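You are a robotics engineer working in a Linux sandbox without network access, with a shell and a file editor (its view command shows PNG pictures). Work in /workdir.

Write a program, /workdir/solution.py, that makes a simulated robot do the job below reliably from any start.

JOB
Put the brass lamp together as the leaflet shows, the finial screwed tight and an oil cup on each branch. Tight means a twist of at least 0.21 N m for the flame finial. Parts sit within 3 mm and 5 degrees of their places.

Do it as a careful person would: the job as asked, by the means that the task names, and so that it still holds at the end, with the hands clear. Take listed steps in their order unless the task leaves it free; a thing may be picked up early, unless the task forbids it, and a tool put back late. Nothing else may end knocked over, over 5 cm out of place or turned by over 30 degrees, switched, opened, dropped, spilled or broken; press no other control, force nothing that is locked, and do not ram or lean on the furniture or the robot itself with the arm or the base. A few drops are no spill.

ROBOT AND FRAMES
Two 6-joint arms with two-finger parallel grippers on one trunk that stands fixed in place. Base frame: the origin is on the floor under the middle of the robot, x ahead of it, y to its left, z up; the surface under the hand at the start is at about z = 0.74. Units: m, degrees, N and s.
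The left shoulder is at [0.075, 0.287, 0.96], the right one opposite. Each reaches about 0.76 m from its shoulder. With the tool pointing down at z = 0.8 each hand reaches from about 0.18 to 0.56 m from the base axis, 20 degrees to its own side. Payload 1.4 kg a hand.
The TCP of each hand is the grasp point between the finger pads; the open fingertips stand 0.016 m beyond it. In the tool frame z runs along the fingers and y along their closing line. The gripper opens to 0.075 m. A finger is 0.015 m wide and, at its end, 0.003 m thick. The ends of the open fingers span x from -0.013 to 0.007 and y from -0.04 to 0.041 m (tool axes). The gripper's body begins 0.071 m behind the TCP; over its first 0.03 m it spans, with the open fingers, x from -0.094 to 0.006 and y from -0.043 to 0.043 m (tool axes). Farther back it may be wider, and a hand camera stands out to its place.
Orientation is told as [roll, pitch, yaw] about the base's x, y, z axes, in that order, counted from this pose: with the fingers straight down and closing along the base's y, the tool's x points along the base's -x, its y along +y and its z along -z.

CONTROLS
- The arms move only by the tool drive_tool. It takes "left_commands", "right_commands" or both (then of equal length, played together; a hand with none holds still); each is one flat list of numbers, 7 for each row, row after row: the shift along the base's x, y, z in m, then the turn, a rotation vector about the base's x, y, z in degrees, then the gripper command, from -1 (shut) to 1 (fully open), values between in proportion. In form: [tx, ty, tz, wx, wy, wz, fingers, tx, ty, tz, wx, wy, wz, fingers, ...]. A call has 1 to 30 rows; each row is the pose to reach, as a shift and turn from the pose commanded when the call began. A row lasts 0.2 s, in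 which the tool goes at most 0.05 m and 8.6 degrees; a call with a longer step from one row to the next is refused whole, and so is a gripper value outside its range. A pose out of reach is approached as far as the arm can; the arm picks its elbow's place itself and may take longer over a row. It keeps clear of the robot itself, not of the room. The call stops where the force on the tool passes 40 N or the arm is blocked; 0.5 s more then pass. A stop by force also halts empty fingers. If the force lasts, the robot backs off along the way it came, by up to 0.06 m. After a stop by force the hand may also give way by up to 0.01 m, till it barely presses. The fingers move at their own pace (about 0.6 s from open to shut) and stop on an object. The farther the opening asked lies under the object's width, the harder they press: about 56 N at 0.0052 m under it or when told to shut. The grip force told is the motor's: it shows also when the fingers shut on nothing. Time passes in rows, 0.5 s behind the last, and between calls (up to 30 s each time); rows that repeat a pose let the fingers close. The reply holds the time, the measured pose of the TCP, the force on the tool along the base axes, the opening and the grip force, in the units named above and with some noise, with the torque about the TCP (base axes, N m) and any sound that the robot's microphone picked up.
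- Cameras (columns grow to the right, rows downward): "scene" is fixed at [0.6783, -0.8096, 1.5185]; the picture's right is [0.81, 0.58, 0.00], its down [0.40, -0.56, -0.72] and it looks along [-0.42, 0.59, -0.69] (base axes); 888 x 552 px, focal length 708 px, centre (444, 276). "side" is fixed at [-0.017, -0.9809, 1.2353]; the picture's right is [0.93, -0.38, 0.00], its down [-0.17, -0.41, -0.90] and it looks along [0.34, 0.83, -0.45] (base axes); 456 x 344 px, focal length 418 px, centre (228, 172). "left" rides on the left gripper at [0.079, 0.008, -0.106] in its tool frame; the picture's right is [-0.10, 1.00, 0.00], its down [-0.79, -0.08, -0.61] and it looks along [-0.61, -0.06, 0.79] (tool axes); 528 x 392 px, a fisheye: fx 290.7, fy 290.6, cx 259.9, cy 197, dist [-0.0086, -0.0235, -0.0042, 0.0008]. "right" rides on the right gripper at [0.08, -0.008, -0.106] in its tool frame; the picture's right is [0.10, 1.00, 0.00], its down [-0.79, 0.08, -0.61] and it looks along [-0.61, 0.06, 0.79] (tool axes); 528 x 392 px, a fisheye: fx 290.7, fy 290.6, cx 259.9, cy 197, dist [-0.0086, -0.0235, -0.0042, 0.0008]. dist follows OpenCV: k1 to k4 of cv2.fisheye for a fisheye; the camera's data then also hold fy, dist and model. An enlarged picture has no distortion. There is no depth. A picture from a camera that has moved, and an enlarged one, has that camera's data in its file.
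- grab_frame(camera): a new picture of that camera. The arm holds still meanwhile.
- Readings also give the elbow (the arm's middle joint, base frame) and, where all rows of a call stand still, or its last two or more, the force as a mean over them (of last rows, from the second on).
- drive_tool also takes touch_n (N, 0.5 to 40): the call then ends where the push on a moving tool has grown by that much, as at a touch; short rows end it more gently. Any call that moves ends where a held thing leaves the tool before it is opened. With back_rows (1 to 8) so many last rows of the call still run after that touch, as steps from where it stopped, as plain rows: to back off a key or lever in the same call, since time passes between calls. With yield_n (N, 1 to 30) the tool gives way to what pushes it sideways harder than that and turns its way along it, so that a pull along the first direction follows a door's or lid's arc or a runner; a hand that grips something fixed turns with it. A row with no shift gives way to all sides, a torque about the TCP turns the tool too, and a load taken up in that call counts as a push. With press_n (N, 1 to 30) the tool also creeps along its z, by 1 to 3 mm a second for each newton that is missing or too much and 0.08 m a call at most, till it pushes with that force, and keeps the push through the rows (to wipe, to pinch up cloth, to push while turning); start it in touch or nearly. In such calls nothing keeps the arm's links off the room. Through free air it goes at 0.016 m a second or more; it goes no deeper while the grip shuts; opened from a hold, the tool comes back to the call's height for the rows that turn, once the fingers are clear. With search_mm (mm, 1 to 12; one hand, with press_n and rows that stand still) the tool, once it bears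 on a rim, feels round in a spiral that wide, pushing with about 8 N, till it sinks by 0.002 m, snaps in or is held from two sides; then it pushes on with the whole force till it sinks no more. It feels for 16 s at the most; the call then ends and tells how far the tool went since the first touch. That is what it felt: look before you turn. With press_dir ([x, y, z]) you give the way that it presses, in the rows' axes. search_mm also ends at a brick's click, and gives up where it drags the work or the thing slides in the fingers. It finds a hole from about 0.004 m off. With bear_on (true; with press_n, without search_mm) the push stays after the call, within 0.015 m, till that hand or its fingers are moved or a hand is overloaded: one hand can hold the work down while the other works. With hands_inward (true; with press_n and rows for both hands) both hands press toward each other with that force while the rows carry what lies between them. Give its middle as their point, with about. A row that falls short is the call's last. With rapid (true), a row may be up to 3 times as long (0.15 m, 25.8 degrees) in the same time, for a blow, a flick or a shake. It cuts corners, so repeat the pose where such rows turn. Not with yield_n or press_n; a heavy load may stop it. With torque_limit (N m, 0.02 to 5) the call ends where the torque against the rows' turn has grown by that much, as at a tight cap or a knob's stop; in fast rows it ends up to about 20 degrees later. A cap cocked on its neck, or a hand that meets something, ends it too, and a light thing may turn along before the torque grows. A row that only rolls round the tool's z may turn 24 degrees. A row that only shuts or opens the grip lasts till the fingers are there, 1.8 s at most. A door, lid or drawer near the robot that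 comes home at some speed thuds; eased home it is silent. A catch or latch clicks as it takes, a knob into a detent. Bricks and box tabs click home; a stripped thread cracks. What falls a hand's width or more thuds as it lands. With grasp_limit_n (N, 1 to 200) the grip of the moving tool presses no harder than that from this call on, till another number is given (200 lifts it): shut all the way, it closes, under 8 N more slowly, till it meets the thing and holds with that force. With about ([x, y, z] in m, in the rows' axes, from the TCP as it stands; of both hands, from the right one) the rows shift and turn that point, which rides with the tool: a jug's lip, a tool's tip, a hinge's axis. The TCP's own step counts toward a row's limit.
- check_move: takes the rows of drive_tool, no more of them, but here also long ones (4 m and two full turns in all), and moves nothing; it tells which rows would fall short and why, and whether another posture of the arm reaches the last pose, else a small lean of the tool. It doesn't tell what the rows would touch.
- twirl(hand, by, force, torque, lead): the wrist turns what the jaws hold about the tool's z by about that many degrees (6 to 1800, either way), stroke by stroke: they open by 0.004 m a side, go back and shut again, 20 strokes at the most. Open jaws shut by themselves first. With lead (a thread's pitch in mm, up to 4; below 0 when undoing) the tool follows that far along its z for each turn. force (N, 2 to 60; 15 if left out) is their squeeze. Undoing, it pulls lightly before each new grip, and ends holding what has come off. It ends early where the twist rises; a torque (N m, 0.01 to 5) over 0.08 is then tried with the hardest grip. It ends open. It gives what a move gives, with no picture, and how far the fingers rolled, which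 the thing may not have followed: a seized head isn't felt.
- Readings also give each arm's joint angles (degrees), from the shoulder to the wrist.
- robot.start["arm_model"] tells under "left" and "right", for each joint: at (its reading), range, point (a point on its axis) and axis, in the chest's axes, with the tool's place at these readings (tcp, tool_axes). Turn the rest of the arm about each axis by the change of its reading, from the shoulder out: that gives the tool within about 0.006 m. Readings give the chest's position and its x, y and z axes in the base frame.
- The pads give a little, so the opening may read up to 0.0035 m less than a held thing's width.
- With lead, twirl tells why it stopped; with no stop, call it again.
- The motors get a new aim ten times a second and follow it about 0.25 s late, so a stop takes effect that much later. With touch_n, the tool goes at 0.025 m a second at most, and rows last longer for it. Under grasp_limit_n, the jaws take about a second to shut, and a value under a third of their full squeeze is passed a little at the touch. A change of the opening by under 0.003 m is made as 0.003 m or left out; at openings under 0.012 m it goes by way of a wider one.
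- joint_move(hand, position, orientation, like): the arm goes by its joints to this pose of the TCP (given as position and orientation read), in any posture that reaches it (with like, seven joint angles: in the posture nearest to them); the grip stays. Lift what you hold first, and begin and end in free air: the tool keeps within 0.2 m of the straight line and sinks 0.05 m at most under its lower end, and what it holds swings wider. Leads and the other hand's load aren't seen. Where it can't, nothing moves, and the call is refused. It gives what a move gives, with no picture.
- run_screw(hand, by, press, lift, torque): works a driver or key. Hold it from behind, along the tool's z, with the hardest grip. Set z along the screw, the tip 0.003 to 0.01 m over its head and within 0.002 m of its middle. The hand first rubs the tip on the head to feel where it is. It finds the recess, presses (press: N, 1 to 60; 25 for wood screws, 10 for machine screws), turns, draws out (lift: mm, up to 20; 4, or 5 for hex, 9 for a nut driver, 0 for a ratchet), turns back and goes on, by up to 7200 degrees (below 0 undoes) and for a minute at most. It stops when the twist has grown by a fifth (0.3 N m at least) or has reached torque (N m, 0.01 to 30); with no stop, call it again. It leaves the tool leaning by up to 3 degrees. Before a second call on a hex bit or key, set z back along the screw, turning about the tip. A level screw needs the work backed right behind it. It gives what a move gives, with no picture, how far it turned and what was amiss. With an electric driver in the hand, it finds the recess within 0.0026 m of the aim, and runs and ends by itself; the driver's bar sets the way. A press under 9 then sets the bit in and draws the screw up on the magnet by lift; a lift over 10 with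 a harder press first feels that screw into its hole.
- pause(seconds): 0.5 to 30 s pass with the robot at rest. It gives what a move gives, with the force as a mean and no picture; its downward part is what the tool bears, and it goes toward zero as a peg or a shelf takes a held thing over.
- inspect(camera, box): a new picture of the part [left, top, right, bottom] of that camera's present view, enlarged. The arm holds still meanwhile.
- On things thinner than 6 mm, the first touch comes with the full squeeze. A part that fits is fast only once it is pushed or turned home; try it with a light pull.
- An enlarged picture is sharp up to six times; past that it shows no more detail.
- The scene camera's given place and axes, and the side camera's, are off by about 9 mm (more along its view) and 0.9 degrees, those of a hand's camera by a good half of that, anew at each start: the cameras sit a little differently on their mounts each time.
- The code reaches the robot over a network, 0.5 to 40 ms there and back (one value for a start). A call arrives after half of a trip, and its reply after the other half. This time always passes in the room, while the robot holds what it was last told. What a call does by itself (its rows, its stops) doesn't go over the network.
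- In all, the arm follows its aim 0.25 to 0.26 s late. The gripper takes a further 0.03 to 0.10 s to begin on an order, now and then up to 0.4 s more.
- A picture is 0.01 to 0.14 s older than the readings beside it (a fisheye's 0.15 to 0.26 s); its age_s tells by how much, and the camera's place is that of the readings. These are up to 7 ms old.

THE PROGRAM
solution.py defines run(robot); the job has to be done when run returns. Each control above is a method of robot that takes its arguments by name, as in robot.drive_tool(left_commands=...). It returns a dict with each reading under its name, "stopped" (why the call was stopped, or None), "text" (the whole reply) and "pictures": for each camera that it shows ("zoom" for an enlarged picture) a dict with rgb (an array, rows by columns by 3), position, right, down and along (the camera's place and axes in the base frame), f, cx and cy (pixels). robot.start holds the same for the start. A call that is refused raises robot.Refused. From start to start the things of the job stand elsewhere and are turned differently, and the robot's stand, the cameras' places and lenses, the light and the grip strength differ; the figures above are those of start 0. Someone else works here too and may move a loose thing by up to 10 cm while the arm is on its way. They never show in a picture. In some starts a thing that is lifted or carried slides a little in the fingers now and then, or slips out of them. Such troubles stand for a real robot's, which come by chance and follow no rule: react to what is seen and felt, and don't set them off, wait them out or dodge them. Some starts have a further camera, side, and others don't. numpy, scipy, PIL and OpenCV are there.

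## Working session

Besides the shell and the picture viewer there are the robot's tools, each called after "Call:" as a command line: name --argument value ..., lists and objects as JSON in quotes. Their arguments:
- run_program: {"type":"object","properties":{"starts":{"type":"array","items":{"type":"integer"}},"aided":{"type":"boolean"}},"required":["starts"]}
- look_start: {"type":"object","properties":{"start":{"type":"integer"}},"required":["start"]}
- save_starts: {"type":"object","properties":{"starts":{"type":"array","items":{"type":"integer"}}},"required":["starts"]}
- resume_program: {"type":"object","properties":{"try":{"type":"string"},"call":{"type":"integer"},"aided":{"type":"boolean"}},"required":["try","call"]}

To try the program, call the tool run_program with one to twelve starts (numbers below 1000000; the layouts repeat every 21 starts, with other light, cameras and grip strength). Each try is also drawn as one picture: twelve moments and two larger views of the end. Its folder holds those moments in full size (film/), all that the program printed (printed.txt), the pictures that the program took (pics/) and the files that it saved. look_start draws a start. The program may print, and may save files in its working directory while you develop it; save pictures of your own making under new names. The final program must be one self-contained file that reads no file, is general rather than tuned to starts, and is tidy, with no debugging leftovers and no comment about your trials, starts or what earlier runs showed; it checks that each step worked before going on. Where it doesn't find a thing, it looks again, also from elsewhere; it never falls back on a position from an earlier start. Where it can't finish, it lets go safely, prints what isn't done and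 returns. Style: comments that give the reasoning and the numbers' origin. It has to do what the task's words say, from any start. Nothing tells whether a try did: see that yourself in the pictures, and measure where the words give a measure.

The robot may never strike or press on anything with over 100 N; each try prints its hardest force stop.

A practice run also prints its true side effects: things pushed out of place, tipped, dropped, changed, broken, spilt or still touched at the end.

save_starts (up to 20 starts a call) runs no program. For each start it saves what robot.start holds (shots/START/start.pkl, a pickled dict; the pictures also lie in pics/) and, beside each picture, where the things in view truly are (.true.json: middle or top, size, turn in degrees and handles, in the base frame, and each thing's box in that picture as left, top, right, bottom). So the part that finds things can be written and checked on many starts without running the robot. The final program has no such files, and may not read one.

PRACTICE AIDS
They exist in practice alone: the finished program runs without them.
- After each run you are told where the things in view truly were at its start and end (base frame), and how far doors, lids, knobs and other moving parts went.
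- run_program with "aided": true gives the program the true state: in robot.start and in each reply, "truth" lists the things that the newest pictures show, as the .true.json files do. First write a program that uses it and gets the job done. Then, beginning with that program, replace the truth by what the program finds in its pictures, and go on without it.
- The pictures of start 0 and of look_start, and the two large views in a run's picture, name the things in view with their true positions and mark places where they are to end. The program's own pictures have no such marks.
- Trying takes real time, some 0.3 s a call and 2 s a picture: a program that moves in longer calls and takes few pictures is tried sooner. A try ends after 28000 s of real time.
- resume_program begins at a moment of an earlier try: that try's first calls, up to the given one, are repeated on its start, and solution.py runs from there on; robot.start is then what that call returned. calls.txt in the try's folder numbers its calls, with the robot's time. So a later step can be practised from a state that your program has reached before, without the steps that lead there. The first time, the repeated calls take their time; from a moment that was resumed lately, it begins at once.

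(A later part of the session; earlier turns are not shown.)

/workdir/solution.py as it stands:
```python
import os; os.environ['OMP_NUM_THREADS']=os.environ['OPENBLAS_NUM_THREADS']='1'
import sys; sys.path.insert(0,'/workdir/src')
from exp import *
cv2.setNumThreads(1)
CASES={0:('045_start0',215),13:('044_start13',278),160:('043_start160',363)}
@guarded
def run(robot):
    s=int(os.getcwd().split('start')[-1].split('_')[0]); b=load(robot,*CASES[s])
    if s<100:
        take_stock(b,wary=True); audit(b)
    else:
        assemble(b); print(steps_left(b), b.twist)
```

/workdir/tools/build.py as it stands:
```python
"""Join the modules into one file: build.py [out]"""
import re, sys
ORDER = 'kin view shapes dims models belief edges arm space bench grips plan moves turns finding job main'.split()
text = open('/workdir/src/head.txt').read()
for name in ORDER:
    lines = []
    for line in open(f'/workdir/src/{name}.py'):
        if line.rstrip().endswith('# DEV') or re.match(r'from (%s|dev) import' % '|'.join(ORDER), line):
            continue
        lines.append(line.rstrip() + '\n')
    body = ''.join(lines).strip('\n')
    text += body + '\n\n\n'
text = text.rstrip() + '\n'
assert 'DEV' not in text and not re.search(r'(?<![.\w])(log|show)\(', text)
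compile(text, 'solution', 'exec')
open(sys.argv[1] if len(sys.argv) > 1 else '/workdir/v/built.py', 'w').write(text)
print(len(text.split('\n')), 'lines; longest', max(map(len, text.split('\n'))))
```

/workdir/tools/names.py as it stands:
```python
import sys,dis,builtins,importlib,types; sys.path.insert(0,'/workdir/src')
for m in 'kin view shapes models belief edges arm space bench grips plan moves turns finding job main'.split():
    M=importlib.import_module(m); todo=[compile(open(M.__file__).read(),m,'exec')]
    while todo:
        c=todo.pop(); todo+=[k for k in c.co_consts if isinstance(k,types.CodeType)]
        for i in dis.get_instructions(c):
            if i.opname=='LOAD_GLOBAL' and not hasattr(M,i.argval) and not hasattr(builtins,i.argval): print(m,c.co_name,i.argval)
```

```bash
cd /workdir
python3 tools/build.py; python3 tools/names.py; python3 tools/unused.py v/built.py; python3 tools/build.py solution.py; wc -l solution.py; awk 'length>130' solution.py | head; cp solution.py v/built_049.py; cp -r src v/src_049; grep -n "log(\|DEV" solution.py | grep -v np.log | head
```

```text
3115 lines; longest 130
never read: ['_', '__init__', 'paper']
bound {'pad'}
surcharge {'pad'}
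dups []
long []
3115 lines; longest 130
3114 solution.py
```

Call:
run_program --starts '[169,170,171,172,173,174,175,176,177,178,179,180]'

```text
start 169: the program ran to its end; ended at 1553 s after 1548 calls; force stops 0; side effects: none; picture: runs/049_start169/film.png
truly, at the start (base frame, m): lamp foot middle [0.501, 0.038, 0.849], turned 75.0 degrees; drip dish middle [0.513, 0.278, 0.75], turned -7.0 degrees; stout lamp stem middle [0.365, 0.032, 0.76], turned 136.0 degrees; branch ring middle [0.361, 0.117, 0.749], turned 176.0 degrees; slim lamp stem middle [0.383, 0.296, 0.765], turned 48.0 degrees; star oil bowl middle [0.59, 0.423, 0.753], turned 38.0 degrees; lamp bead middle [0.444, 0.377, 0.747], turned -165.0 degrees; lamp branch middle [0.393, 0.206, 0.748], turned -4.0 degrees; small oil cup middle [0.708, 0.046, 0.754], turned 167.0 degrees; lamp branch middle [0.419, -0.264, 0.748], turned -1.0 degrees; small oil cup middle [0.648, -0.328, 0.754], turned -159.0 degrees; lamp branch middle [0.513, -0.171, 0.767], turned 10.0 degrees; small oil cup middle [0.382, -0.393, 0.754], turned 1.0 degrees; lamp branch middle [0.432, -0.183, 0.748], turned -159.0 degrees; small oil cup middle [0.376, -0.113, 0.754], turned -179.0 degrees; flame finial middle [0.7, -0.185, 0.749], turned -1.0 degrees
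truly, at the end (base frame, m): lamp foot middle [0.501, 0.038, 0.849], turned 74.0 degrees; drip dish middle [0.501, 0.038, 0.79], turned -53.0 degrees; stout lamp stem middle [0.501, 0.038, 0.82], turned 134.0 degrees; branch ring middle [0.501, 0.038, 0.849], turned 138.0 degrees; slim lamp stem middle [0.501, 0.039, 0.883], turned -94.0 degrees; star oil bowl middle [0.5, 0.038, 0.921], turned 2.0 degrees; lamp bead middle [0.5, 0.038, 0.941], turned -165.0 degrees; lamp branch middle [0.535, 0.076, 0.864], turned 48.0 degrees; small oil cup middle [0.555, 0.098, 0.89], turned 166.0 degrees; lamp branch middle [0.463, 0.072, 0.864], turned 138.0 degrees; small oil cup middle [0.448, -0.023, 0.89], turned -88.0 degrees; lamp branch middle [0.467, -0.001, 0.864], turned -132.0 degrees; small oil cup middle [0.562, -0.016, 0.89], turned 143.0 degrees; lamp branch middle [0.539, 0.004, 0.864], turned -42.0 degrees; small oil cup middle [0.441, 0.092, 0.89], turned -153.0 degrees; flame finial middle [0.501, 0.038, 0.978], turned -45.0 degrees
Mishap in fitting a cup: the cup is not where it was.
The lamp is together, and its finial is tight at 0.39 N m.

start 170: the program ran to its end; ended at 1386 s after 1349 calls; force stops 0; side effects: none; picture: runs/049_start170/film.png
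truly, at the start (base frame, m): lamp foot middle [0.45, 0.09, 0.849], turned -90.0 degrees; drip dish middle [0.529, 0.25, 0.75], turned 16.0 degrees; stout lamp stem middle [0.422, 0.359, 0.76], turned -62.0 degrees; branch ring middle [0.405, 0.276, 0.749], turned -38.0 degrees; slim lamp stem middle [0.325, 0.237, 0.765], turned -41.0 degrees; star oil bowl middle [0.548, 0.407, 0.753], turned -98.0 degrees; lamp bead middle [0.332, 0.382, 0.747], turned -39.0 degrees; lamp branch middle [0.337, -0.277, 0.748], turned 28.0 degrees; small oil cup middle [0.62, -0.257, 0.754], turned 172.0 degrees; lamp branch middle [0.439, -0.253, 0.748], turned -2.0 degrees; small oil cup middle [0.583, 0.056, 0.754], turned -63.0 degrees; lamp branch middle [0.343, 0.073, 0.748], turned -93.0 degrees; small oil cup middle [0.336, -0.183, 0.754], turned -86.0 degrees; lamp branch middle [0.389, -0.095, 0.748], turned 131.0 degrees; small oil cup middle [0.727, -0.041, 0.754], turned -44.0 degrees; flame finial middle [0.64, 0.14, 0.749], turned 178.0 degrees
truly, at the end (base frame, m): lamp foot middle [0.45, 0.09, 0.849], turned -90.0 degrees; drip dish middle [0.451, 0.09, 0.79], turned -59.0 degrees; stout lamp stem middle [0.45, 0.09, 0.82], turned -69.0 degrees; branch ring middle [0.45, 0.089, 0.849], turned 43.0 degrees; slim lamp stem middle [0.45, 0.09, 0.883], turned -52.0 degrees; star oil bowl middle [0.45, 0.09, 0.921], turned -141.0 degrees; lamp bead middle [0.45, 0.09, 0.941], turned -77.0 degrees; lamp branch middle [0.485, 0.052, 0.864], turned -47.0 degrees; small oil cup middle [0.391, 0.035, 0.89], turned -124.0 degrees; lamp branch middle [0.412, 0.055, 0.864], turned -137.0 degrees; small oil cup middle [0.395, 0.149, 0.89], turned -68.0 degrees; lamp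 branch middle [0.488, 0.124, 0.864], turned 43.0 degrees; small oil cup middle [0.505, 0.031, 0.89], turned -96.0 degrees; lamp branch middle [0.415, 0.127, 0.864], turned 133.0 degrees; small oil cup middle [0.51, 0.145, 0.89], turned 124.0 degrees; flame finial middle [0.45, 0.09, 0.978], turned 16.0 degrees
The lamp is together, and its finial is tight at 0.37 N m.

start 171: the program ran to its end; ended at 1538 s after 1540 calls; force stops 0; side effects: none; picture: runs/049_start171/film.png
truly, at the start (base frame, m): lamp foot middle [0.388, -0.106, 0.849], turned -93.0 degrees; drip dish middle [0.544, 0.038, 0.75], turned 101.0 degrees; stout lamp stem middle [0.269, 0.068, 0.76], turned -4.0 degrees; branch ring middle [0.423, 0.243, 0.749], turned -14.0 degrees; slim lamp stem middle [0.562, 0.239, 0.765], turned -179.0 degrees; star oil bowl middle [0.378, 0.083, 0.753], turned 62.0 degrees; lamp bead middle [0.337, 0.239, 0.747], turned 76.0 degrees; lamp branch middle [0.537, -0.107, 0.748], turned 19.0 degrees; small oil cup middle [0.255, -0.103, 0.754], turned -10.0 degrees; lamp branch middle [0.425, -0.348, 0.767], turned 39.0 degrees; small oil cup middle [0.287, -0.303, 0.754], turned -62.0 degrees; lamp branch middle [0.515, -0.454, 0.748], turned 174.0 degrees; small oil cup middle [0.359, -0.522, 0.754], turned 75.0 degrees; lamp branch middle [0.299, -0.413, 0.748], turned -30.0 degrees; small oil cup middle [0.571, -0.264, 0.754], turned 66.0 degrees; flame finial middle [0.311, -0.229, 0.749], turned -97.0 degrees
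truly, at the end (base frame, m): lamp foot middle [0.388, -0.106, 0.849], turned -93.0 degrees; drip dish middle [0.388, -0.106, 0.79], turned 127.0 degrees; stout lamp stem middle [0.388, -0.107, 0.82], turned -47.0 degrees; branch ring middle [0.388, -0.105, 0.849], turned -78.0 degrees; slim lamp stem middle [0.388, -0.106, 0.883], turned 27.0 degrees; star oil bowl middle [0.388, -0.106, 0.921], turned 47.0 degrees; lamp bead middle [0.388, -0.106, 0.941], turned -3.0 degrees; lamp branch middle [0.338, -0.116, 0.864], turned -168.0 degrees; small oil cup middle [0.468, -0.088, 0.89], turned 167.0 degrees; lamp branch middle [0.399, -0.156, 0.864], turned -78.0 degrees; small oil cup middle [0.371, -0.026, 0.89], turned -69.0 degrees; lamp branch middle [0.378, -0.055, 0.864], turned 102.0 degrees; small oil cup middle [0.406, -0.185, 0.89], turned -135.0 degrees; lamp branch middle [0.438, -0.095, 0.864], turned 12.0 degrees; small oil cup middle [0.309, -0.122, 0.89], turned 33.0 degrees; flame finial middle [0.388, -0.106, 0.978], turned -15.0 degrees
Mishap in fitting a stout: the stout is not where it was.
The lamp is together, and its finial is tight at 0.40 N m.

start 172: the program ran to its end; ended at 1488 s after 1492 calls; force stops 0; side effects: none; picture: runs/049_start172/film.png
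truly, at the start (base frame, m): lamp foot middle [0.485, 0.042, 0.849], turned -89.0 degrees; drip dish middle [0.575, 0.21, 0.75], turned -90.0 degrees; stout lamp stem middle [0.47, 0.204, 0.76], turned -175.0 degrees; branch ring middle [0.66, 0.374, 0.749], turned 115.0 degrees; slim lamp stem middle [0.411, 0.316, 0.765], turned -130.0 degrees; star oil bowl middle [0.492, 0.448, 0.753], turned 81.0 degrees; lamp bead middle [0.414, 0.267, 0.747], turned 5.0 degrees; lamp branch middle [0.417, -0.278, 0.748], turned 111.0 degrees; small oil cup middle [0.404, 0.164, 0.754], turned 85.0 degrees; lamp branch middle [0.63, -0.128, 0.767], turned -126.0 degrees; small oil cup middle [0.45, -0.137, 0.754], turned -101.0 degrees; lamp branch middle [0.39, -0.108, 0.748], turned -125.0 degrees; small oil cup middle [0.542, -0.36, 0.754], turned 14.0 degrees; lamp branch middle [0.724, -0.007, 0.748], turned -59.0 degrees; small oil cup middle [0.455, -0.425, 0.754], turned -8.0 degrees; flame finial middle [0.692, 0.201, 0.749], turned 95.0 degrees
truly, at the end (base frame, m): lamp foot middle [0.484, 0.042, 0.849], turned -89.0 degrees; drip dish middle [0.484, 0.042, 0.79], turned -55.0 degrees; stout lamp stem middle [0.484, 0.042, 0.82], turned 159.0 degrees; branch ring middle [0.484, 0.042, 0.849], turned -158.0 degrees; slim lamp stem middle [0.484, 0.042, 0.883], turned -154.0 degrees; star oil bowl middle [0.484, 0.042, 0.921], turned -13.0 degrees; lamp bead middle [0.484, 0.042, 0.941], turned 31.0 degrees; lamp branch middle [0.436, 0.023, 0.864], turned -158.0 degrees; small oil cup middle [0.56, 0.072, 0.89], turned 146.0 degrees; lamp branch middle [0.503, -0.006, 0.864], turned -68.0 degrees; small oil cup middle [0.454, 0.117, 0.89], turned -118.0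 degrees; lamp branch middle [0.465, 0.089, 0.864], turned 112.0 degrees; small oil cup middle [0.409, 0.011, 0.89], turned 29.0 degrees; lamp branch middle [0.531, 0.061, 0.864], turned 22.0 degrees; small oil cup middle [0.514, -0.034, 0.89], turned 43.0 degrees; flame finial middle [0.484, 0.042, 0.978], turned 62.0 degrees
Mishap in fitting a cup: the left arm was stopped: stopped in row 8 (left hand): the held thing left the tool; the commanded pose is now the measured one.
The lamp is together, and its finial is tight at 0.41 N m.

start 173: the program ran to its end; ended at 1672 s after 1531 calls; force stops 0; side effects: none; picture: runs/049_start173/film.png
truly, at the start (base frame, m): lamp foot middle [0.528, 0.065, 0.849], turned -97.0 degrees; drip dish middle [0.485, 0.224, 0.75], turned -100.0 degrees; stout lamp stem middle [0.345, 0.487, 0.76], turned 14.0 degrees; branch ring middle [0.317, 0.06, 0.749], turned -8.0 degrees; slim lamp stem middle [0.341, 0.228, 0.765], turned -113.0 degrees; star oil bowl middle [0.437, 0.486, 0.753], turned -176.0 degrees; lamp bead middle [0.624, 0.316, 0.747], turned -127.0 degrees; lamp branch middle [0.588, -0.31, 0.748], turned 19.0 degrees; small oil cup middle [0.463, -0.362, 0.754], turned -148.0 degrees; lamp branch middle [0.47, -0.176, 0.767], turned -10.0 degrees; small oil cup middle [0.399, 0.091, 0.754], turned 98.0 degrees; lamp branch middle [0.635, -0.07, 0.753], turned 11.0 degrees; small oil cup middle [0.348, -0.201, 0.754], turned -109.0 degrees; lamp branch middle [0.345, -0.056, 0.748], turned 129.0 degrees; small oil cup middle [0.41, -0.084, 0.754], turned 33.0 degrees; flame finial middle [0.615, 0.206, 0.749], turned -76.0 degrees
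truly, at the end (base frame, m): lamp foot middle [0.528, 0.065, 0.849], turned -98.0 degrees; drip dish middle [0.528, 0.065, 0.79], turned -82.0 degrees; stout lamp stem middle [0.528, 0.065, 0.82], turned 6.0 degrees; branch ring middle [0.528, 0.065, 0.849], turned 17.0 degrees; slim lamp stem middle [0.528, 0.065, 0.883], turned -100.0 degrees; star oil bowl middle [0.528, 0.065, 0.921], turned 115.0 degrees; lamp bead middle [0.528, 0.065, 0.941], turned -159.0 degrees; lamp branch middle [0.543, 0.016, 0.864], turned -73.0 degrees; small oil cup middle [0.451, 0.042, 0.89], turned -151.0 degrees; lamp branch middle [0.577, 0.08, 0.864], turned 17.0 degrees; small oil cup middle [0.606, 0.089, 0.89], turned -147.0 degrees; lamp branch middle [0.479, 0.05, 0.864], turned -163.0 degrees; small oil cup middle [0.552, -0.012, 0.89], turned -3.0 degrees; lamp branch middle [0.514, 0.115, 0.864], turned 107.0 degrees; small oil cup middle [0.506, 0.143, 0.89], turned 20.0 degrees; flame finial middle [0.528, 0.065, 0.978], turned -108.0 degrees
Mishap in fitting a branch: the right arm was stopped: stopped in row 8 (right hand): the held thing left the tool; the commanded pose is now the measured one.
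Mishap in fitting a cup: the left arm was stopped: stopped in row 8 (left hand): the held thing left the tool; the commanded pose is now the measured one.
The lamp is together, and its finial is tight at 0.34 N m.

start 174: the program ran to its end; ended at 1606 s after 1586 calls; force stops 0; side effects: none; picture: runs/049_start174/film.png
truly, at the start (base frame, m): lamp foot middle [0.45, -0.11, 0.849], turned -90.0 degrees; drip dish middle [0.611, 0.067, 0.75], turned -108.0 degrees; stout lamp stem middle [0.459, 0.131, 0.76], turned 8.0 degrees; branch ring middle [0.434, 0.024, 0.749], turned 163.0 degrees; slim lamp stem middle [0.32, -0.113, 0.765], turned 141.0 degrees; star oil bowl middle [0.612, 0.201, 0.753], turned 96.0 degrees; lamp bead middle [0.383, 0.299, 0.747], turned -9.0 degrees; lamp branch middle [0.415, -0.444, 0.753], turned -96.0 degrees; small oil cup middle [0.324, -0.256, 0.754], turned -5.0 degrees; lamp branch middle [0.631, -0.234, 0.748], turned -163.0 degrees; small oil cup middle [0.354, -0.333, 0.754], turned 67.0 degrees; lamp branch middle [0.335, -0.48, 0.748], turned 72.0 degrees; small oil cup middle [0.4, -0.254, 0.754], turned -13.0 degrees; lamp branch middle [0.668, -0.344, 0.748], turned 91.0 degrees; small oil cup middle [0.592, -0.168, 0.754], turned 173.0 degrees; flame finial middle [0.598, -0.049, 0.749], turned -118.0 degrees
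truly, at the end (base frame, m): lamp foot middle [0.45, -0.109, 0.849], turned -90.0 degrees; drip dish middle [0.451, -0.109, 0.79], turned -113.0 degrees; stout lamp stem middle [0.451, -0.109, 0.82], turned -2.0 degrees; branch ring middle [0.451, -0.109, 0.849], turned -93.0 degrees; slim lamp stem middle [0.451, -0.109, 0.883], turned -37.0 degrees; star oil bowl middle [0.451, -0.109, 0.921], turned 10.0 degrees; lamp bead middle [0.451, -0.109, 0.941], turned 7.0 degrees; lamp branch middle [0.449, -0.16, 0.864], turned -93.0 degrees; small oil cup middle [0.37, -0.106, 0.89], turned 48.0 degrees; lamp branch middle [0.454, -0.058, 0.864], turned 87.0 degrees; small oil cup middle [0.532, -0.113, 0.89], turned 16.0 degrees; lamp branch middle [0.4, -0.107, 0.864], turned 177.0 degrees; small oil cup middle [0.456, -0.028, 0.89], turned 3.0 degrees; lamp branch middle [0.502, -0.111, 0.864], turned -3.0 degrees; small oil cup middle [0.448, -0.19, 0.89], turned 160.0 degrees; flame finial middle [0.45, -0.109, 0.978], turned 151.0 degrees
Mishap in fitting a finial: a pose is out of the left arm's reach.
Mishap in fitting a cup: the cup is not where it was.
The lamp is together, and its finial is tight at 0.39 N m.

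start 175: the program ran to its end; ended at 1577 s after 1478 calls; force stops 0; side effects: none; picture: runs/049_start175/film.png
truly, at the start (base frame, m): lamp foot middle [0.451, 0.046, 0.849], turned -90.0 degrees; drip dish middle [0.547, 0.211, 0.75], turned 8.0 degrees; stout lamp stem middle [0.428, 0.201, 0.76], turned -97.0 degrees; branch ring middle [0.357, 0.25, 0.749], turned -97.0 degrees; slim lamp stem middle [0.375, 0.427, 0.765], turned 56.0 degrees; star oil bowl middle [0.513, 0.491, 0.753], turned 155.0 degrees; lamp bead middle [0.429, 0.378, 0.747], turned -85.0 degrees; lamp branch middle [0.348, 0.174, 0.748], turned -3.0 degrees; small oil cup middle [0.582, 0.074, 0.754], turned 126.0 degrees; lamp branch middle [0.317, -0.197, 0.748], turned -96.0 degrees; small oil cup middle [0.403, -0.185, 0.754], turned -36.0 degrees; lamp branch middle [0.725, -0.071, 0.748], turned -168.0 degrees; small oil cup middle [0.322, -0.015, 0.754], turned 161.0 degrees; lamp branch middle [0.407, -0.289, 0.748], turned 101.0 degrees; small oil cup middle [0.681, -0.191, 0.754], turned 90.0 degrees; flame finial middle [0.531, 0.363, 0.749], turned 166.0 degrees
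truly, at the end (base frame, m): lamp foot middle [0.451, 0.046, 0.849], turned -90.0 degrees; drip dish middle [0.452, 0.046, 0.79], turned 22.0 degrees; stout lamp stem middle [0.452, 0.046, 0.82], turned -82.0 degrees; branch ring middle [0.452, 0.046, 0.849], turned -179.0 degrees; slim lamp stem middle [0.452, 0.046, 0.883], turned -137.0 degrees; star oil bowl middle [0.452, 0.046, 0.921], turned 90.0 degrees; lamp bead middle [0.451, 0.046, 0.941], turned -55.0 degrees; lamp branch middle [0.503, 0.047, 0.864], turned 1.0 degrees; small oil cup middle [0.534, 0.047, 0.89], turned 121.0 degrees; lamp branch middle [0.453, -0.005, 0.864], turned -89.0 degrees; small oil cup middle [0.452, 0.127, 0.89], turned -36.0 degrees; lamp branch middle [0.401, 0.046, 0.864], turned -179.0 degrees; small oil cup middle [0.371, 0.046, 0.89], turned 88.0 degrees; lamp branch middle [0.452, 0.098, 0.864], turned 91.0 degrees; small oil cup middle [0.454, -0.034, 0.89], turned 136.0 degrees; flame finial middle [0.451, 0.046, 0.978], turned 48.0 degrees
Mishap in fitting a branch: the right arm was stopped: stopped in row 6 (right hand): the held thing left the tool; the commanded pose is now the measured one.
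The lamp is together, and its finial is tight at 0.40 N m.

start 176: the program ran to its end; ended at 1395 s after 1311 calls; force stops 0; side effects: none; picture: runs/049_start176/film.png
truly, at the start (base frame, m): lamp foot middle [0.486, -0.028, 0.849], turned -88.0 degrees; drip dish middle [0.49, 0.217, 0.75], turned -116.0 degrees; stout lamp stem middle [0.468, 0.325, 0.76], turned -76.0 degrees; branch ring middle [0.367, 0.143, 0.749], turned -175.0 degrees; slim lamp stem middle [0.414, 0.349, 0.765], turned -171.0 degrees; star oil bowl middle [0.574, 0.367, 0.753], turned 142.0 degrees; lamp bead middle [0.377, 0.271, 0.747], turned -69.0 degrees; lamp branch middle [0.648, 0.11, 0.748], turned 118.0 degrees; small oil cup middle [0.353, -0.177, 0.754], turned 64.0 degrees; lamp branch middle [0.65, -0.259, 0.748], turned 57.0 degrees; small oil cup middle [0.347, -0.428, 0.754], turned 114.0 degrees; lamp branch middle [0.495, -0.264, 0.768], turned 1.0 degrees; small oil cup middle [0.376, -0.303, 0.754], turned -77.0 degrees; lamp branch middle [0.528, -0.335, 0.767], turned 32.0 degrees; small oil cup middle [0.519, -0.418, 0.754], turned 86.0 degrees; flame finial middle [0.632, -0.096, 0.749], turned -28.0 degrees
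truly, at the end (base frame, m): lamp foot middle [0.487, -0.028, 0.849], turned -88.0 degrees; drip dish middle [0.487, -0.028, 0.79], turned -174.0 degrees; stout lamp stem middle [0.487, -0.028, 0.82], turned 147.0 degrees; branch ring middle [0.487, -0.027, 0.849], turned -138.0 degrees; slim lamp stem middle [0.487, -0.027, 0.883], turned 115.0 degrees; star oil bowl middle [0.487, -0.028, 0.921], turned 84.0 degrees; lamp bead middle [0.486, -0.028, 0.941], turned 26.0 degrees; lamp branch middle [0.452, 0.011, 0.864], turned 132.0 degrees; small oil cup middle [0.433, 0.033, 0.89], turned 61.0 degrees; lamp branch middle [0.525, 0.007, 0.864], turned 42.0 degrees; small oil cup middle [0.542, -0.087, 0.89], turned 146.0 degrees; lamp branch middle [0.521, -0.065, 0.864], turned -48.0 degrees; small oil cup middle [0.548, 0.026, 0.89], turned -67.0 degrees; lamp branch middle [0.449, -0.062, 0.864], turned -138.0 degrees; small oil cup middle [0.427, -0.081, 0.89], turned 169.0 degrees; flame finial middle [0.486, -0.028, 0.978], turned 29.0 degrees
The lamp is together, and its finial is tight at 0.40 N m.

start 177: the program ran to its end; ended at 1472 s after 1404 calls; force stops 0; side effects: none; picture: runs/049_start177/film.png
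truly, at the start (base frame, m): lamp foot middle [0.35, -0.11, 0.849], turned -90.0 degrees; drip dish middle [0.384, 0.051, 0.75], turned -87.0 degrees; stout lamp stem middle [0.523, 0.017, 0.76], turned -88.0 degrees; branch ring middle [0.347, 0.328, 0.749], turned 170.0 degrees; slim lamp stem middle [0.218, 0.209, 0.765], turned 93.0 degrees; star oil bowl middle [0.418, 0.193, 0.753], turned -173.0 degrees; lamp bead middle [0.275, 0.128, 0.747], turned 129.0 degrees; lamp branch middle [0.267, 0.033, 0.748], turned -80.0 degrees; small oil cup middle [0.481, -0.054, 0.754], turned -64.0 degrees; lamp branch middle [0.444, -0.384, 0.767], turned -130.0 degrees; small oil cup middle [0.512, -0.492, 0.754], turned -101.0 degrees; lamp branch middle [0.235, -0.113, 0.748], turned -109.0 degrees; small oil cup middle [0.527, -0.145, 0.754], turned 5.0 degrees; lamp branch middle [0.388, -0.576, 0.748], turned 7.0 degrees; small oil cup middle [0.263, -0.374, 0.754], turned 129.0 degrees; flame finial middle [0.53, -0.308, 0.749], turned -111.0 degrees
truly, at the end (base frame, m): lamp foot middle [0.35, -0.11, 0.849], turned -90.0 degrees; drip dish middle [0.35, -0.11, 0.79], turned -98.0 degrees; stout lamp stem middle [0.35, -0.111, 0.82], turned -140.0 degrees; branch ring middle [0.351, -0.11, 0.849], turned 76.0 degrees; slim lamp stem middle [0.35, -0.111, 0.883], turned 62.0 degrees; star oil bowl middle [0.351, -0.11, 0.921], turned -169.0 degrees; lamp bead middle [0.35, -0.11, 0.941], turned 86.0 degrees; lamp branch middle [0.4, -0.123, 0.864], turned -14.0 degrees; small oil cup middle [0.372, -0.032, 0.89], turned -95.0 degrees; lamp branch middle [0.338, -0.16, 0.864], turned -104.0 degrees; small oil cup middle [0.331, -0.188, 0.89], turned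 -33.0 degrees; lamp branch middle [0.301, -0.098, 0.864], turned 166.0 degrees; small oil cup middle [0.43, -0.13, 0.89], turned -24.0 degrees; lamp branch middle [0.364, -0.06, 0.864], turned 76.0 degrees; small oil cup middle [0.273, -0.09, 0.89], turned -30.0 degrees; flame finial middle [0.35, -0.11, 0.978], turned 3.0 degrees
Mishap in fitting a finial: the finial does not go on.
The lamp is together, and its finial is tight at 0.41 N m.

start 178: the program ran to its end; ended at 1462 s after 1498 calls; force stops 0; side effects: none; picture: runs/049_start178/film.png
truly, at the start (base frame, m): lamp foot middle [0.499, -0.044, 0.849], turned -87.0 degrees; drip dish middle [0.615, 0.105, 0.75], turned -86.0 degrees; stout lamp stem middle [0.387, 0.36, 0.76], turned -136.0 degrees; branch ring middle [0.44, 0.175, 0.749], turned -6.0 degrees; slim lamp stem middle [0.638, 0.296, 0.765], turned -87.0 degrees; star oil bowl middle [0.492, 0.371, 0.753], turned 22.0 degrees; lamp bead middle [0.369, 0.234, 0.747], turned 20.0 degrees; lamp branch middle [0.637, -0.018, 0.748], turned -39.0 degrees; small oil cup middle [0.376, -0.13, 0.754], turned -180.0 degrees; lamp branch middle [0.371, -0.014, 0.748], turned -77.0 degrees; small oil cup middle [0.459, -0.406, 0.754], turned -94.0 degrees; lamp branch middle [0.614, -0.268, 0.767], turned 161.0 degrees; small oil cup middle [0.365, -0.277, 0.754], turned 132.0 degrees; lamp branch middle [0.609, -0.398, 0.748], turned 65.0 degrees; small oil cup middle [0.414, -0.52, 0.754], turned -9.0 degrees; flame finial middle [0.453, -0.187, 0.749], turned 109.0 degrees
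truly, at the end (base frame, m): lamp foot middle [0.492, -0.038, 0.849], turned -98.0 degrees; drip dish middle [0.492, -0.038, 0.79], turned -172.0 degrees; stout lamp stem middle [0.492, -0.038, 0.82], turned 159.0 degrees; branch ring middle [0.492, -0.038, 0.849], turned 113.0 degrees; slim lamp stem middle [0.492, -0.039, 0.883], turned -62.0 degrees; star oil bowl middle [0.492, -0.038, 0.921], turned -69.0 degrees; lamp bead middle [0.492, -0.038, 0.941], turned -80.0 degrees; lamp branch middle [0.472, 0.009, 0.864], turned 113.0 degrees; small oil cup middle [0.46, 0.036, 0.89], turned 112.0 degrees; lamp branch middle [0.445, -0.059, 0.864], turned -157.0 degrees; small oil cup middle [0.525, -0.113, 0.89], turned -68.0 degrees; lamp branch middle [0.512, -0.085, 0.864], turned -67.0 degrees; small oil cup middle [0.566, -0.007, 0.89], turned 99.0 degrees; lamp branch middle [0.539, -0.018, 0.864], turned 23.0 degrees; small oil cup middle [0.418, -0.071, 0.89], turned 90.0 degrees; flame finial middle [0.492, -0.038, 0.978], turned 27.0 degrees
The lamp is together, and its finial is tight at 0.38 N m.

start 179: the program ran to its end; ended at 1397 s after 1318 calls; force stops 0; side effects: none; picture: runs/049_start179/film.png
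truly, at the start (base frame, m): lamp foot middle [0.456, 0.033, 0.849], turned 96.0 degrees; drip dish middle [0.427, 0.256, 0.75], turned -106.0 degrees; stout lamp stem middle [0.388, 0.438, 0.76], turned -27.0 degrees; branch ring middle [0.313, 0.198, 0.749], turned 27.0 degrees; slim lamp stem middle [0.547, 0.239, 0.765], turned -128.0 degrees; star oil bowl middle [0.567, 0.434, 0.753], turned 130.0 degrees; lamp bead middle [0.613, 0.165, 0.747], turned 112.0 degrees; lamp branch middle [0.609, -0.09, 0.748], turned 104.0 degrees; small oil cup middle [0.587, 0.087, 0.754], turned -16.0 degrees; lamp branch middle [0.308, 0.041, 0.748], turned -53.0 degrees; small oil cup middle [0.676, -0.218, 0.754], turned -63.0 degrees; lamp branch middle [0.419, -0.356, 0.748], turned -107.0 degrees; small oil cup middle [0.401, -0.208, 0.754], turned -166.0 degrees; lamp branch middle [0.382, -0.12, 0.748], turned 76.0 degrees; small oil cup middle [0.482, -0.354, 0.754], turned -64.0 degrees; flame finial middle [0.338, -0.028, 0.749], turned 9.0 degrees
truly, at the end (base frame, m): lamp foot middle [0.456, 0.033, 0.849], turned 96.0 degrees; drip dish middle [0.457, 0.032, 0.79], turned -107.0 degrees; stout lamp stem middle [0.457, 0.032, 0.82], turned -58.0 degrees; branch ring middle [0.456, 0.033, 0.849], turned 73.0 degrees; slim lamp stem middle [0.456, 0.032, 0.883], turned -79.0 degrees; star oil bowl middle [0.456, 0.033, 0.921], turned 118.0 degrees; lamp bead middle [0.456, 0.033, 0.941], turned 74.0 degrees; lamp branch middle [0.471, 0.083, 0.864], turned 73.0 degrees; small oil cup middle [0.48, 0.111, 0.89], turned -55.0 degrees; lamp branch middle [0.505, 0.019, 0.864], turned -17.0 degrees; small oil cup middle [0.534, 0.011, 0.89], turned -28.0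 degrees; lamp branch middle [0.442, -0.016, 0.864], turned -107.0 degrees; small oil cup middle [0.379, 0.056, 0.89], turned -125.0 degrees; lamp branch middle [0.407, 0.048, 0.864], turned 163.0 degrees; small oil cup middle [0.434, -0.044, 0.89], turned 39.0 degrees; flame finial middle [0.456, 0.033, 0.978], turned 28.0 degrees
The lamp is together, and its finial is tight at 0.40 N m.

start 180: the program ran to its end; ended at 1555 s after 1529 calls; force stops 0; side effects: none; picture: runs/049_start180/film.png
truly, at the start (base frame, m): lamp foot middle [0.451, 0.013, 0.849], turned -91.0 degrees; drip dish middle [0.527, 0.181, 0.75], turned -2.0 degrees; stout lamp stem middle [0.433, 0.241, 0.76], turned 62.0 degrees; branch ring middle [0.403, 0.144, 0.749], turned -151.0 degrees; slim lamp stem middle [0.376, 0.219, 0.765], turned -78.0 degrees; star oil bowl middle [0.583, 0.401, 0.753], turned -151.0 degrees; lamp bead middle [0.353, 0.286, 0.747], turned 30.0 degrees; lamp branch middle [0.418, -0.121, 0.766], turned 62.0 degrees; small oil cup middle [0.335, -0.151, 0.754], turned 148.0 degrees; lamp branch middle [0.315, 0.089, 0.748], turned 97.0 degrees; small oil cup middle [0.367, -0.44, 0.754], turned 89.0 degrees; lamp branch middle [0.596, 0.021, 0.748], turned 22.0 degrees; small oil cup middle [0.442, -0.373, 0.754], turned 56.0 degrees; lamp branch middle [0.669, -0.161, 0.748], turned -150.0 degrees; small oil cup middle [0.36, -0.271, 0.754], turned -66.0 degrees; flame finial middle [0.641, 0.22, 0.749], turned 174.0 degrees
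truly, at the end (base frame, m): lamp foot middle [0.451, 0.013, 0.849], turned -91.0 degrees; drip dish middle [0.451, 0.013, 0.79], turned 68.0 degrees; stout lamp stem middle [0.451, 0.012, 0.82], turned 91.0 degrees; branch ring middle [0.451, 0.013, 0.849], turned 85.0 degrees; slim lamp stem middle [0.451, 0.014, 0.883], turned 137.0 degrees; star oil bowl middle [0.451, 0.013, 0.921], turned 132.0 degrees; lamp bead middle [0.451, 0.014, 0.941], turned -74.0 degrees; lamp branch middle [0.502, 0.008, 0.864], turned -5.0 degrees; small oil cup middle [0.371, 0.02, 0.89], turned -155.0 degrees; lamp branch middle [0.456, 0.064, 0.864], turned 85.0 degrees; small oil cup middle [0.532, 0.005, 0.89], turned -49.0 degrees; lamp branch middle [0.447, -0.038, 0.864], turned -95.0 degrees; small oil cup middle [0.444, -0.068, 0.89], turned -166.0 degrees; lamp branch middle [0.4, 0.017, 0.864], turned 175.0 degrees; small oil cup middle [0.459, 0.093, 0.89], turned -84.0 degrees; flame finial middle [0.451, 0.013, 0.978], turned 1.0 degrees
Mishap in fitting a bowl: the bowl is not where it was.
The lamp is together, and its finial is tight at 0.44 N m.
```

```bash
cd /workdir; cmp solution.py v/built_049.py && echo same
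ls runs | tail -14; ls runs/049_start178 runs/049_start178/film; cat runs/049_start178/printed.txt; head -5 runs/049_start178/calls.txt
```

```text
same
047_start13
048_start160
049_start169
049_start170
049_start171
049_start172
049_start173
049_start174
049_start175
049_start176
049_start177
049_start178
049_start179
049_start180
runs/049_start178:
calls.txt
film
film.png
pics
printed.txt
solution.py

runs/049_start178/film:
00_0s.png
01_67s.png
02_115s.png
03_216s.png
04_333s.png
05_503s.png
06_591s.png
07_731s.png
08_860s.png
09_1185s.png
10_1334s.png
11_1462s.png
The lamp is together, and its finial is tight at 0.38 N m.
1 0.1 s check_move
2 1.8 s drive_tool
3 1.8 s check_move
4 3.5 s drive_tool
5 4.3 s check_move
```

View /workdir/runs/049_start178/film.png

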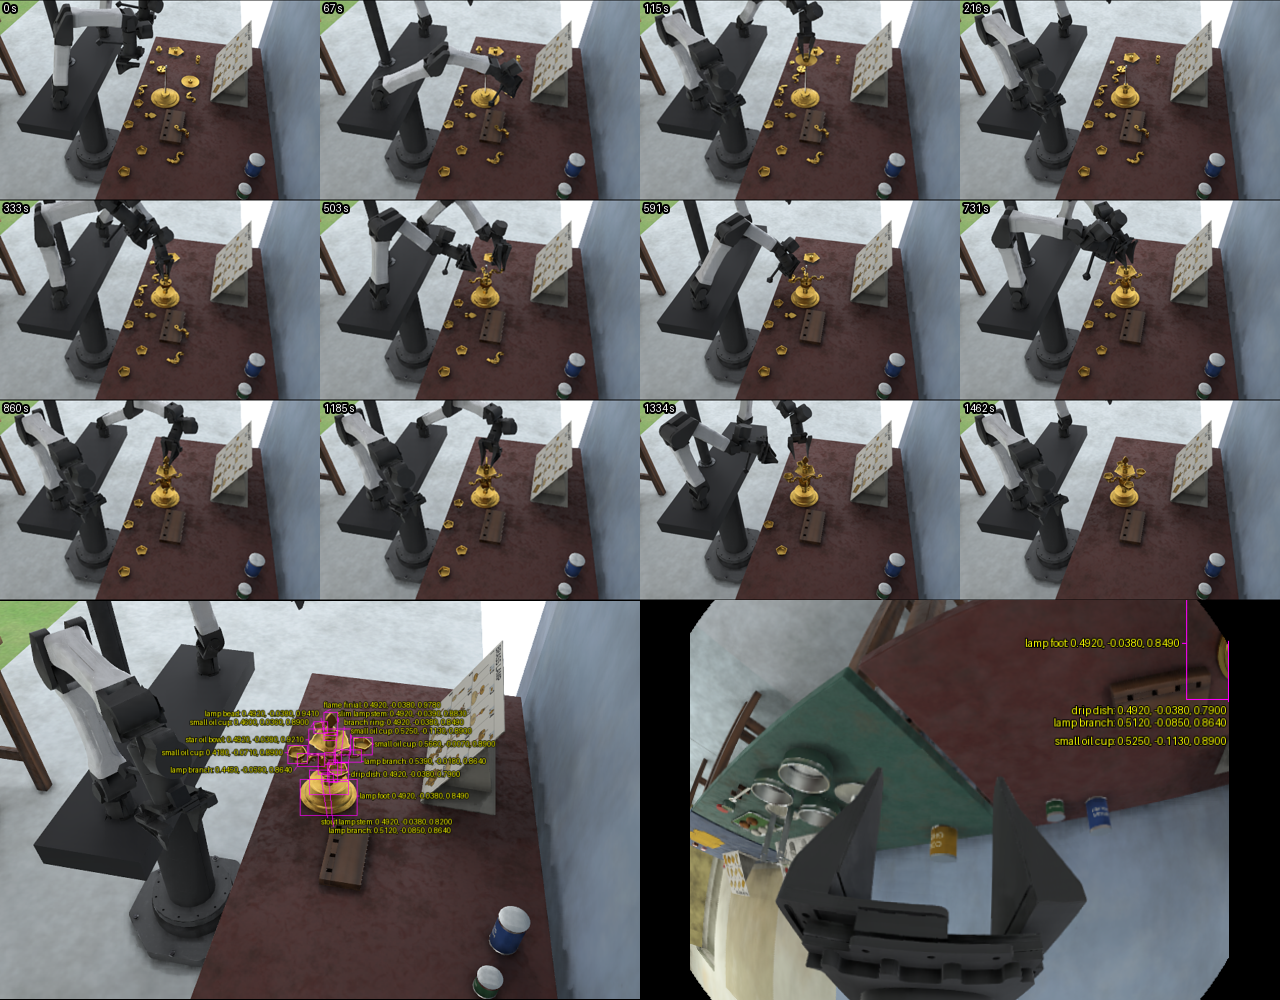

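```bash
cd /workdir; python3 - <<'E'
import cv2,glob,numpy as np
fs=sorted(glob.glob('runs/049_start178/film/*.png')); ims=[cv2.imread(f) for f in fs]; print(ims[0].shape)
h,w=ims[0].shape[:2]
for f,im in zip(fs,ims):
    a=im.astype(int); m=(a[...,2]>150)&(a[...,0]<110)&(a[...,1]>110)
    x0,x1,y0,y1=int(w*.44),int(w*.60),int(h*.46),int(h*.56)
    ys,xs=np.nonzero(m[y0:y1,x0:x1]); 
    print(f[-14:], np.percentile(xs,[1,99])+x0, np.percentile(ys,99.5)+y0)
E
cat src/turns.py
```

```text
(400, 640, 3)
film/00_0s.png [283.31 379.69] 210.0
ilm/01_67s.png [283.36 369.64] 210.82000000000005
lm/02_115s.png [283. 357.] 211.0
lm/03_216s.png [282.49 357.  ] 210.0
lm/04_333s.png [282. 357.] 210.0
lm/05_503s.png [283. 357.] 210.0
lm/06_591s.png [303. 357.] 209.0
lm/07_731s.png [283. 357.] 210.0
lm/08_860s.png [284. 357.] 210.0
m/09_1185s.png [284. 357.] 210.0
m/10_1334s.png [301. 355.] 208.0
m/11_1462s.png [301. 355.] 207.0
from moves import *


# --- Turning things round the rod ----------------------------------------------------------------------------

def wrapped(degrees, period=360):
    return (degrees + period / 2) % period - period / 2


def stretch(good):
    """First and last place of the longest unbroken run of true values."""
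    ends = np.flatnonzero(np.diff(np.r_[0, good, 0])).reshape(-1, 2)
    return ends[np.argmax(ends[:, 1] - ends[:, 0])] - [0, 1] if len(ends) else (0, 0)


LEAD = 4.5      # degrees that the hand goes round before it meets the branch: 5 mm at that radius


def nudges(sign):
    """Tool poses, in a branch's axes, with the tips of the shut fingers 5 mm beside its lowest bend."""
    R = np.array([tilted(azimuth, tilt) @ turn(UP, roll) for azimuth in range(0, 360, 20)
                  for tilt in (8, 22, 35, 46, 55) for roll in (-80, -40, 0, 40, 80)])
    T, tree = pose(R, [0.047, -0.035 * sign, 0.0] - R @ [0, 0, 0.016]), cKDTree(SHAPE['branch'].skin())
    for _ in range(4):
        centres, radii = hand_balls(T, 0.0)
        T = shifted(T, np.outer((tree.query(centres, distance_upper_bound=0.04)[0] - radii).min(1) - 0.005, [0, sign, 0]))
    return T[np.abs(apply(T, [0, 0, 0.012])[:, 1] + 0.015 * sign) < 0.011]


def best_stroke(bench, ring, left):
    """The best way to push a branch round by that many degrees, or by some of them: arm, branch, pose, degrees."""
    branches, G = bench.fitted('branch'), nudges(np.sign(left))
    steps = np.linspace(0, left + LEAD * np.sign(left), int(abs(left) / 8) + 3)
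    orbit = np.array([about(ring.T[:3, 3], R) for R in turn(UP, steps)])
    T = orbit @ (np.array([branch.T for branch in branches])[:, None] @ G)[:, :, None]
    best = np.inf, None
    for arm in bench.arms:
        first = strain(arm, standoff(T[:, :, 0], 0.04)) / 2 + [branch.failed(arm, G) for branch in branches]
        worst = np.maximum.accumulate(strain(arm, T), -1) * 1.5
        # The branches go round with the hand, so they matter only at the start.
        usable, later = np.isfinite(first + worst[..., 1]), Space(bench, arm, branches, other=False)
        q = arm.reach(np.array([standoff(T[usable, 0], by) for by in (0, 0.018, 0.04)]))[0]
        first[usable] += crowding(Space(bench, arm, other=False).clearance(q, 0.0).min(0), 0.003)
        bound = np.where(np.abs(steps) < 2 * LEAD, np.inf, first[..., None] + worst + np.abs(steps - steps[-1]) / 20)

        def surcharge(i, j, k):
            way = T[i[:, None], j[:, None], (k[:, None] * np.linspace(0, 1, 5)).astype(int)]
            return crowding(later.clearance(arm.reach(way)[0], 0.0).min(1), 0.005)

        cost, place = cheapest(bound, surcharge, best[0])
        if place:
            best = cost, (arm, branches[place[0]], G[place[1]], steps[place[2]])
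    if not best[1]:
        raise Trouble('no branch can be reached to turn the ring')
    return best[1]


def turn_ring(bench, degrees):
    """Turn the ring, which is loose on the rod till the finial is tight, by pushing a branch round."""
    ring = bench.fitted('ring')[0]
    goal = heading(ring.T[:3, 0]) + degrees
    for _ in range(5):
        left = wrapped(goal - heading(ring.T[:3, 0]))
        if abs(left) < 8:
            return
        arm, branch, G, by = best_stroke(bench, ring, left)
        log('FORK', left, by, arm.side, G[:3, 2], heading(branch.T[:3, 0]))  # DEV
        branch.failures.append((arm, G))
        park(bench, bench.other(arm))
        arm.grip(0.0)
        travel(bench, arm, standoff(branch.T @ G, 0.04))
        compare(bench, whole(ring, branch), [arm.side])
        arm.settle(branch.T @ G, 0.002, 2)
        steps = np.r_[np.linspace(0, by, int(abs(by) / 6) + 2)[1:], by - LEAD * np.sign(by)]
        arm.follow([about(ring.T[:3, 3], R) @ branch.T @ G for R in turn(UP, steps)], 0.006)
        branch.failures.pop()
        ring.frame.local = ring.frame.local @ pose(turn(UP, steps[-1]))
        ring.frame.loosen(resting(0.0003, 4))
        for other in bench.fitted('branch'):
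            other.frame.loosen(doubt(0.0003, 1.5))
        withdraw(bench, arm)
        if compare(bench, whole(ring, *bench.fitted('branch')), [arm.side, 'scene']).max() < 1:
            raise Trouble('the ring is not to be seen after turning')
        log('   ring', wrapped(goal - heading(ring.T[:3, 0])))  # DEV


class Spanner:
    """The hand as a spanner for the finial.

    The rod's top is mostly too high and too far for the hand to stand over it and twirl, so the hand leans,
    takes the finial by its round base and swings round the rod, stroke by stroke."""
    OPEN, PAD, PINCH = 0.044, np.array([0, 0, 0.0095]), 0.009     # the fingertips stay clear of the bead
    PITCH = 0.00125     # m a turn: an M8 thread
    # N m, as a mean of three readings that each scatter by 0.04; the task asks for 0.21. A weak grip begins
    # to slide at about the lower figure, and at twice the higher one the whole lamp would turn.
    FIRM, TIGHT = 0.29, 0.36

    def __init__(self, bench):
        self.bench, choices = bench, []
        self.foot, self.bead, self.finial = (bench.fitted(kind)[0] for kind in ('foot', 'bead', 'finial'))
        for arm in bench.arms:
            azimuths = heading(self.foot.T[:3, 3] - SHOULDER[arm.side]) + np.arange(90, -91, -5.0)
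            space = Space(bench, arm, [self.finial, self.bead], other=False)
            for self.tilt in (30, 40, 50, 60, 70):
                T = self.hand(azimuths, LEVELS['finial'] + 0.004)
                cost = strain(arm, T)
                good = cost < 0.8
                good[good] = space.clearance(arm.reach(T[good])[0], self.OPEN) > 0.008
                first, last = stretch(good)
                spare = max(last - first - 24, 0) // 2
                arc, middle = slice(first + spare, last - spare + 1), T[(first + last) // 2]
                cost = 1.5 * cost[arc].mean() + self.tilt / 300 - len(azimuths[arc]) / 12 + self.foot.failed(arm, middle[None])[0]
                choices += [(cost, self.tilt, azimuths[arc], arm, middle)] * (len(azimuths[arc]) > 7)
        if not choices:
            raise Trouble('there is no room to turn the finial')
        _, self.tilt, arc, self.arm, middle = min(choices, key=lambda choice: choice[0])
        self.foot.failures.append((self.arm, middle))
        self.stations, self.errors = np.linspace(arc[0], arc[-1], 5), np.zeros((5, 6))
        self.azimuth = self.door = arc[0]
        log('spanner', self.arm.side, self.tilt, self.stations)  # DEV

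    def hand(self, azimuth, height=None):
        R, height = tilted(azimuth, self.tilt), height or self.finial.frame.local[2, 3]
        return pose(R, apply(self.foot.T, [0, 0, height + self.PINCH]) - R @ self.PAD)

    def gap(self):
        return self.finial.T[2, 3] - self.bead.T[2, 3] - (LEVELS['finial'] - LEVELS['bead'])

    def look(self):
        return compare(self.bench, whole(self.bead, self.finial), [self.arm.side])[0, 1] == 1

    def rehearse(self):
        """Go once round the arc with open fingers, and note at each station how the arm's reading errs."""
        bench, arm = self.bench, self.arm
        park(bench, bench.other(arm))
        arm.grip(self.OPEN)
        poses = self.hand(self.stations)
        ways = [Space(bench, arm).way_out(T, self.OPEN) for T in poses]
        door = np.argmax([min(room, 0.005) + 0.1 * norm(difference(end, poses[k])[:3]) + 0.0001 * k
                          for k, (end, room) in enumerate(ways)])
        at = self.door = self.stations[door]
        outer = ways[door][0]
        travel(bench, arm, outer)
        self.look()
        arm.follow([nudged(self.hand(at), 0.35 * difference(outer, self.hand(at)))])
        if not self.look() and not witnessed(bench, self.finial, self.bead):
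            self.finial.fitted, self.finial.lost = False, True
            raise Trouble('the finial is not on the rod')
        if norm(difference(arm.T, self.hand(at))[:3]) > 0.06:
            raise Trouble('the hand does not see the finial')
        for k in range(4, -1, -1):
            arm.follow(self.hand(np.linspace(at, self.stations[k], int(abs(at - self.stations[k]) / 8) + 2)))
            at = self.stations[k]
            self.look()
            self.errors[k] = difference(arm.read, arm.T)

    def swing(self, end, free):
        azimuths = np.linspace(self.azimuth, end, int(abs(end - self.azimuth) / 6) + 2)[1:]
        errors = np.array([np.interp(-azimuths, -self.stations, e) for e in self.errors.T]).T
        self.arm.steer(inverse(self.arm.side, np.array([*map(nudged, self.hand(azimuths), errors)]))[0], free)
        self.azimuth = end

    def follow_up(self, turned):
        """See how far the finial has gone with a stroke: all the way, or less where the fingers slid."""
        start, frame = self.finial.T, self.finial.frame
        self.foot.frame.loosen(resting(0.0005, 0))
        for share in (1, 0.75, 0.5, 0.25, 0):
            T = pose(turn(UP, -share * turned + heading(start[:3, 0])), start[:3, 3] - UP * self.PITCH * share * turned / 360)
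            frame.put(T, doubt([0.0003, 0.0003, 0.0005], [0.5, 0.5, 12]), self.foot.frame)
            if self.look():
                log('   stroke', turned, share, self.gap() * 1000, heading(self.finial.T[:3, 0]))  # DEV
                return True
        frame.put(start, doubt([0.0003, 0.0003, 0.001], [0.5, 0.5, 45]), self.foot.frame)
        return False

    def tighten(self, idle):
        """One stroke in short steps with the hardest grip, till the twist is high or stalls. Gives its peak."""
        arm, twists = self.arm, [0.0, 0.0]
        for end in np.arange(self.azimuth - 5, self.stations[-1] - 1, -5):
            self.swing(end, False)
            twists.append(arm.twist - idle)
            log('      twist', end, twists[-1], arm.force)  # DEV
            means = np.convolve(twists, np.ones(3) / 3, 'valid')
            if means[-1] > self.TIGHT or means[-1] < means.max() > self.FIRM:
                break
            arm.working = max(means[-1], 0)
        return means.max()

    def run(self):
        """Run the finial down in a light grip that would slide if it bound, and tighten it in short steps."""
        arm, first, last, idle, unseen, peak = self.arm, self.stations[0], self.stations[-1], [0.0], 0, 0.0
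        self.rehearse()
        for _ in range(4500 // int(first - last)):
            start, firm = first, peak > self.FIRM       # a twist that has stalled gets one more stroke
            near = firm or self.gap() < 0.0016 or idle[-1] > np.median(idle) + 0.15
            if near:
                # The flame is wider than the base: begin where the fingers shut beside it, not on its edges.
                starts = np.arange(first, last + 20, -5)
                start = starts[np.argmax(np.abs(wrapped(starts - heading(self.finial.T[:3, 0]), 180)) < 40)]
                self.swing(start, True)
            DEV.width = 0.026  # DEV
            arm.grip(0.0, 200 if near else 12)
            if arm.width < 0.015:
                raise Trouble('the fingers missed the finial')
            if near:
                peak = self.tighten(np.clip(np.median(idle), 0, 0.15))
                self.bench.twist = max(self.bench.twist, peak)
            else:
                self.swing(last, False)
                idle.append(arm.twist)
            turned, tight = start - self.azimuth, firm or peak > self.TIGHT
            self.bench.tight = tight and self.gap() < 0.003
            arm.relax()
            arm.grip(self.OPEN)
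            self.swing(self.door if tight else first, True)
            unseen = 0 if self.follow_up(turned) else unseen + 1
            if tight:
                withdraw(self.bench, arm)
                if not self.bench.tight:
                    raise Trouble('the finial binds before it is down')
                return
            if unseen > 1:
                raise Trouble('the finial is not to be seen between the fingers')
        raise Trouble('the finial does not get tight')
```

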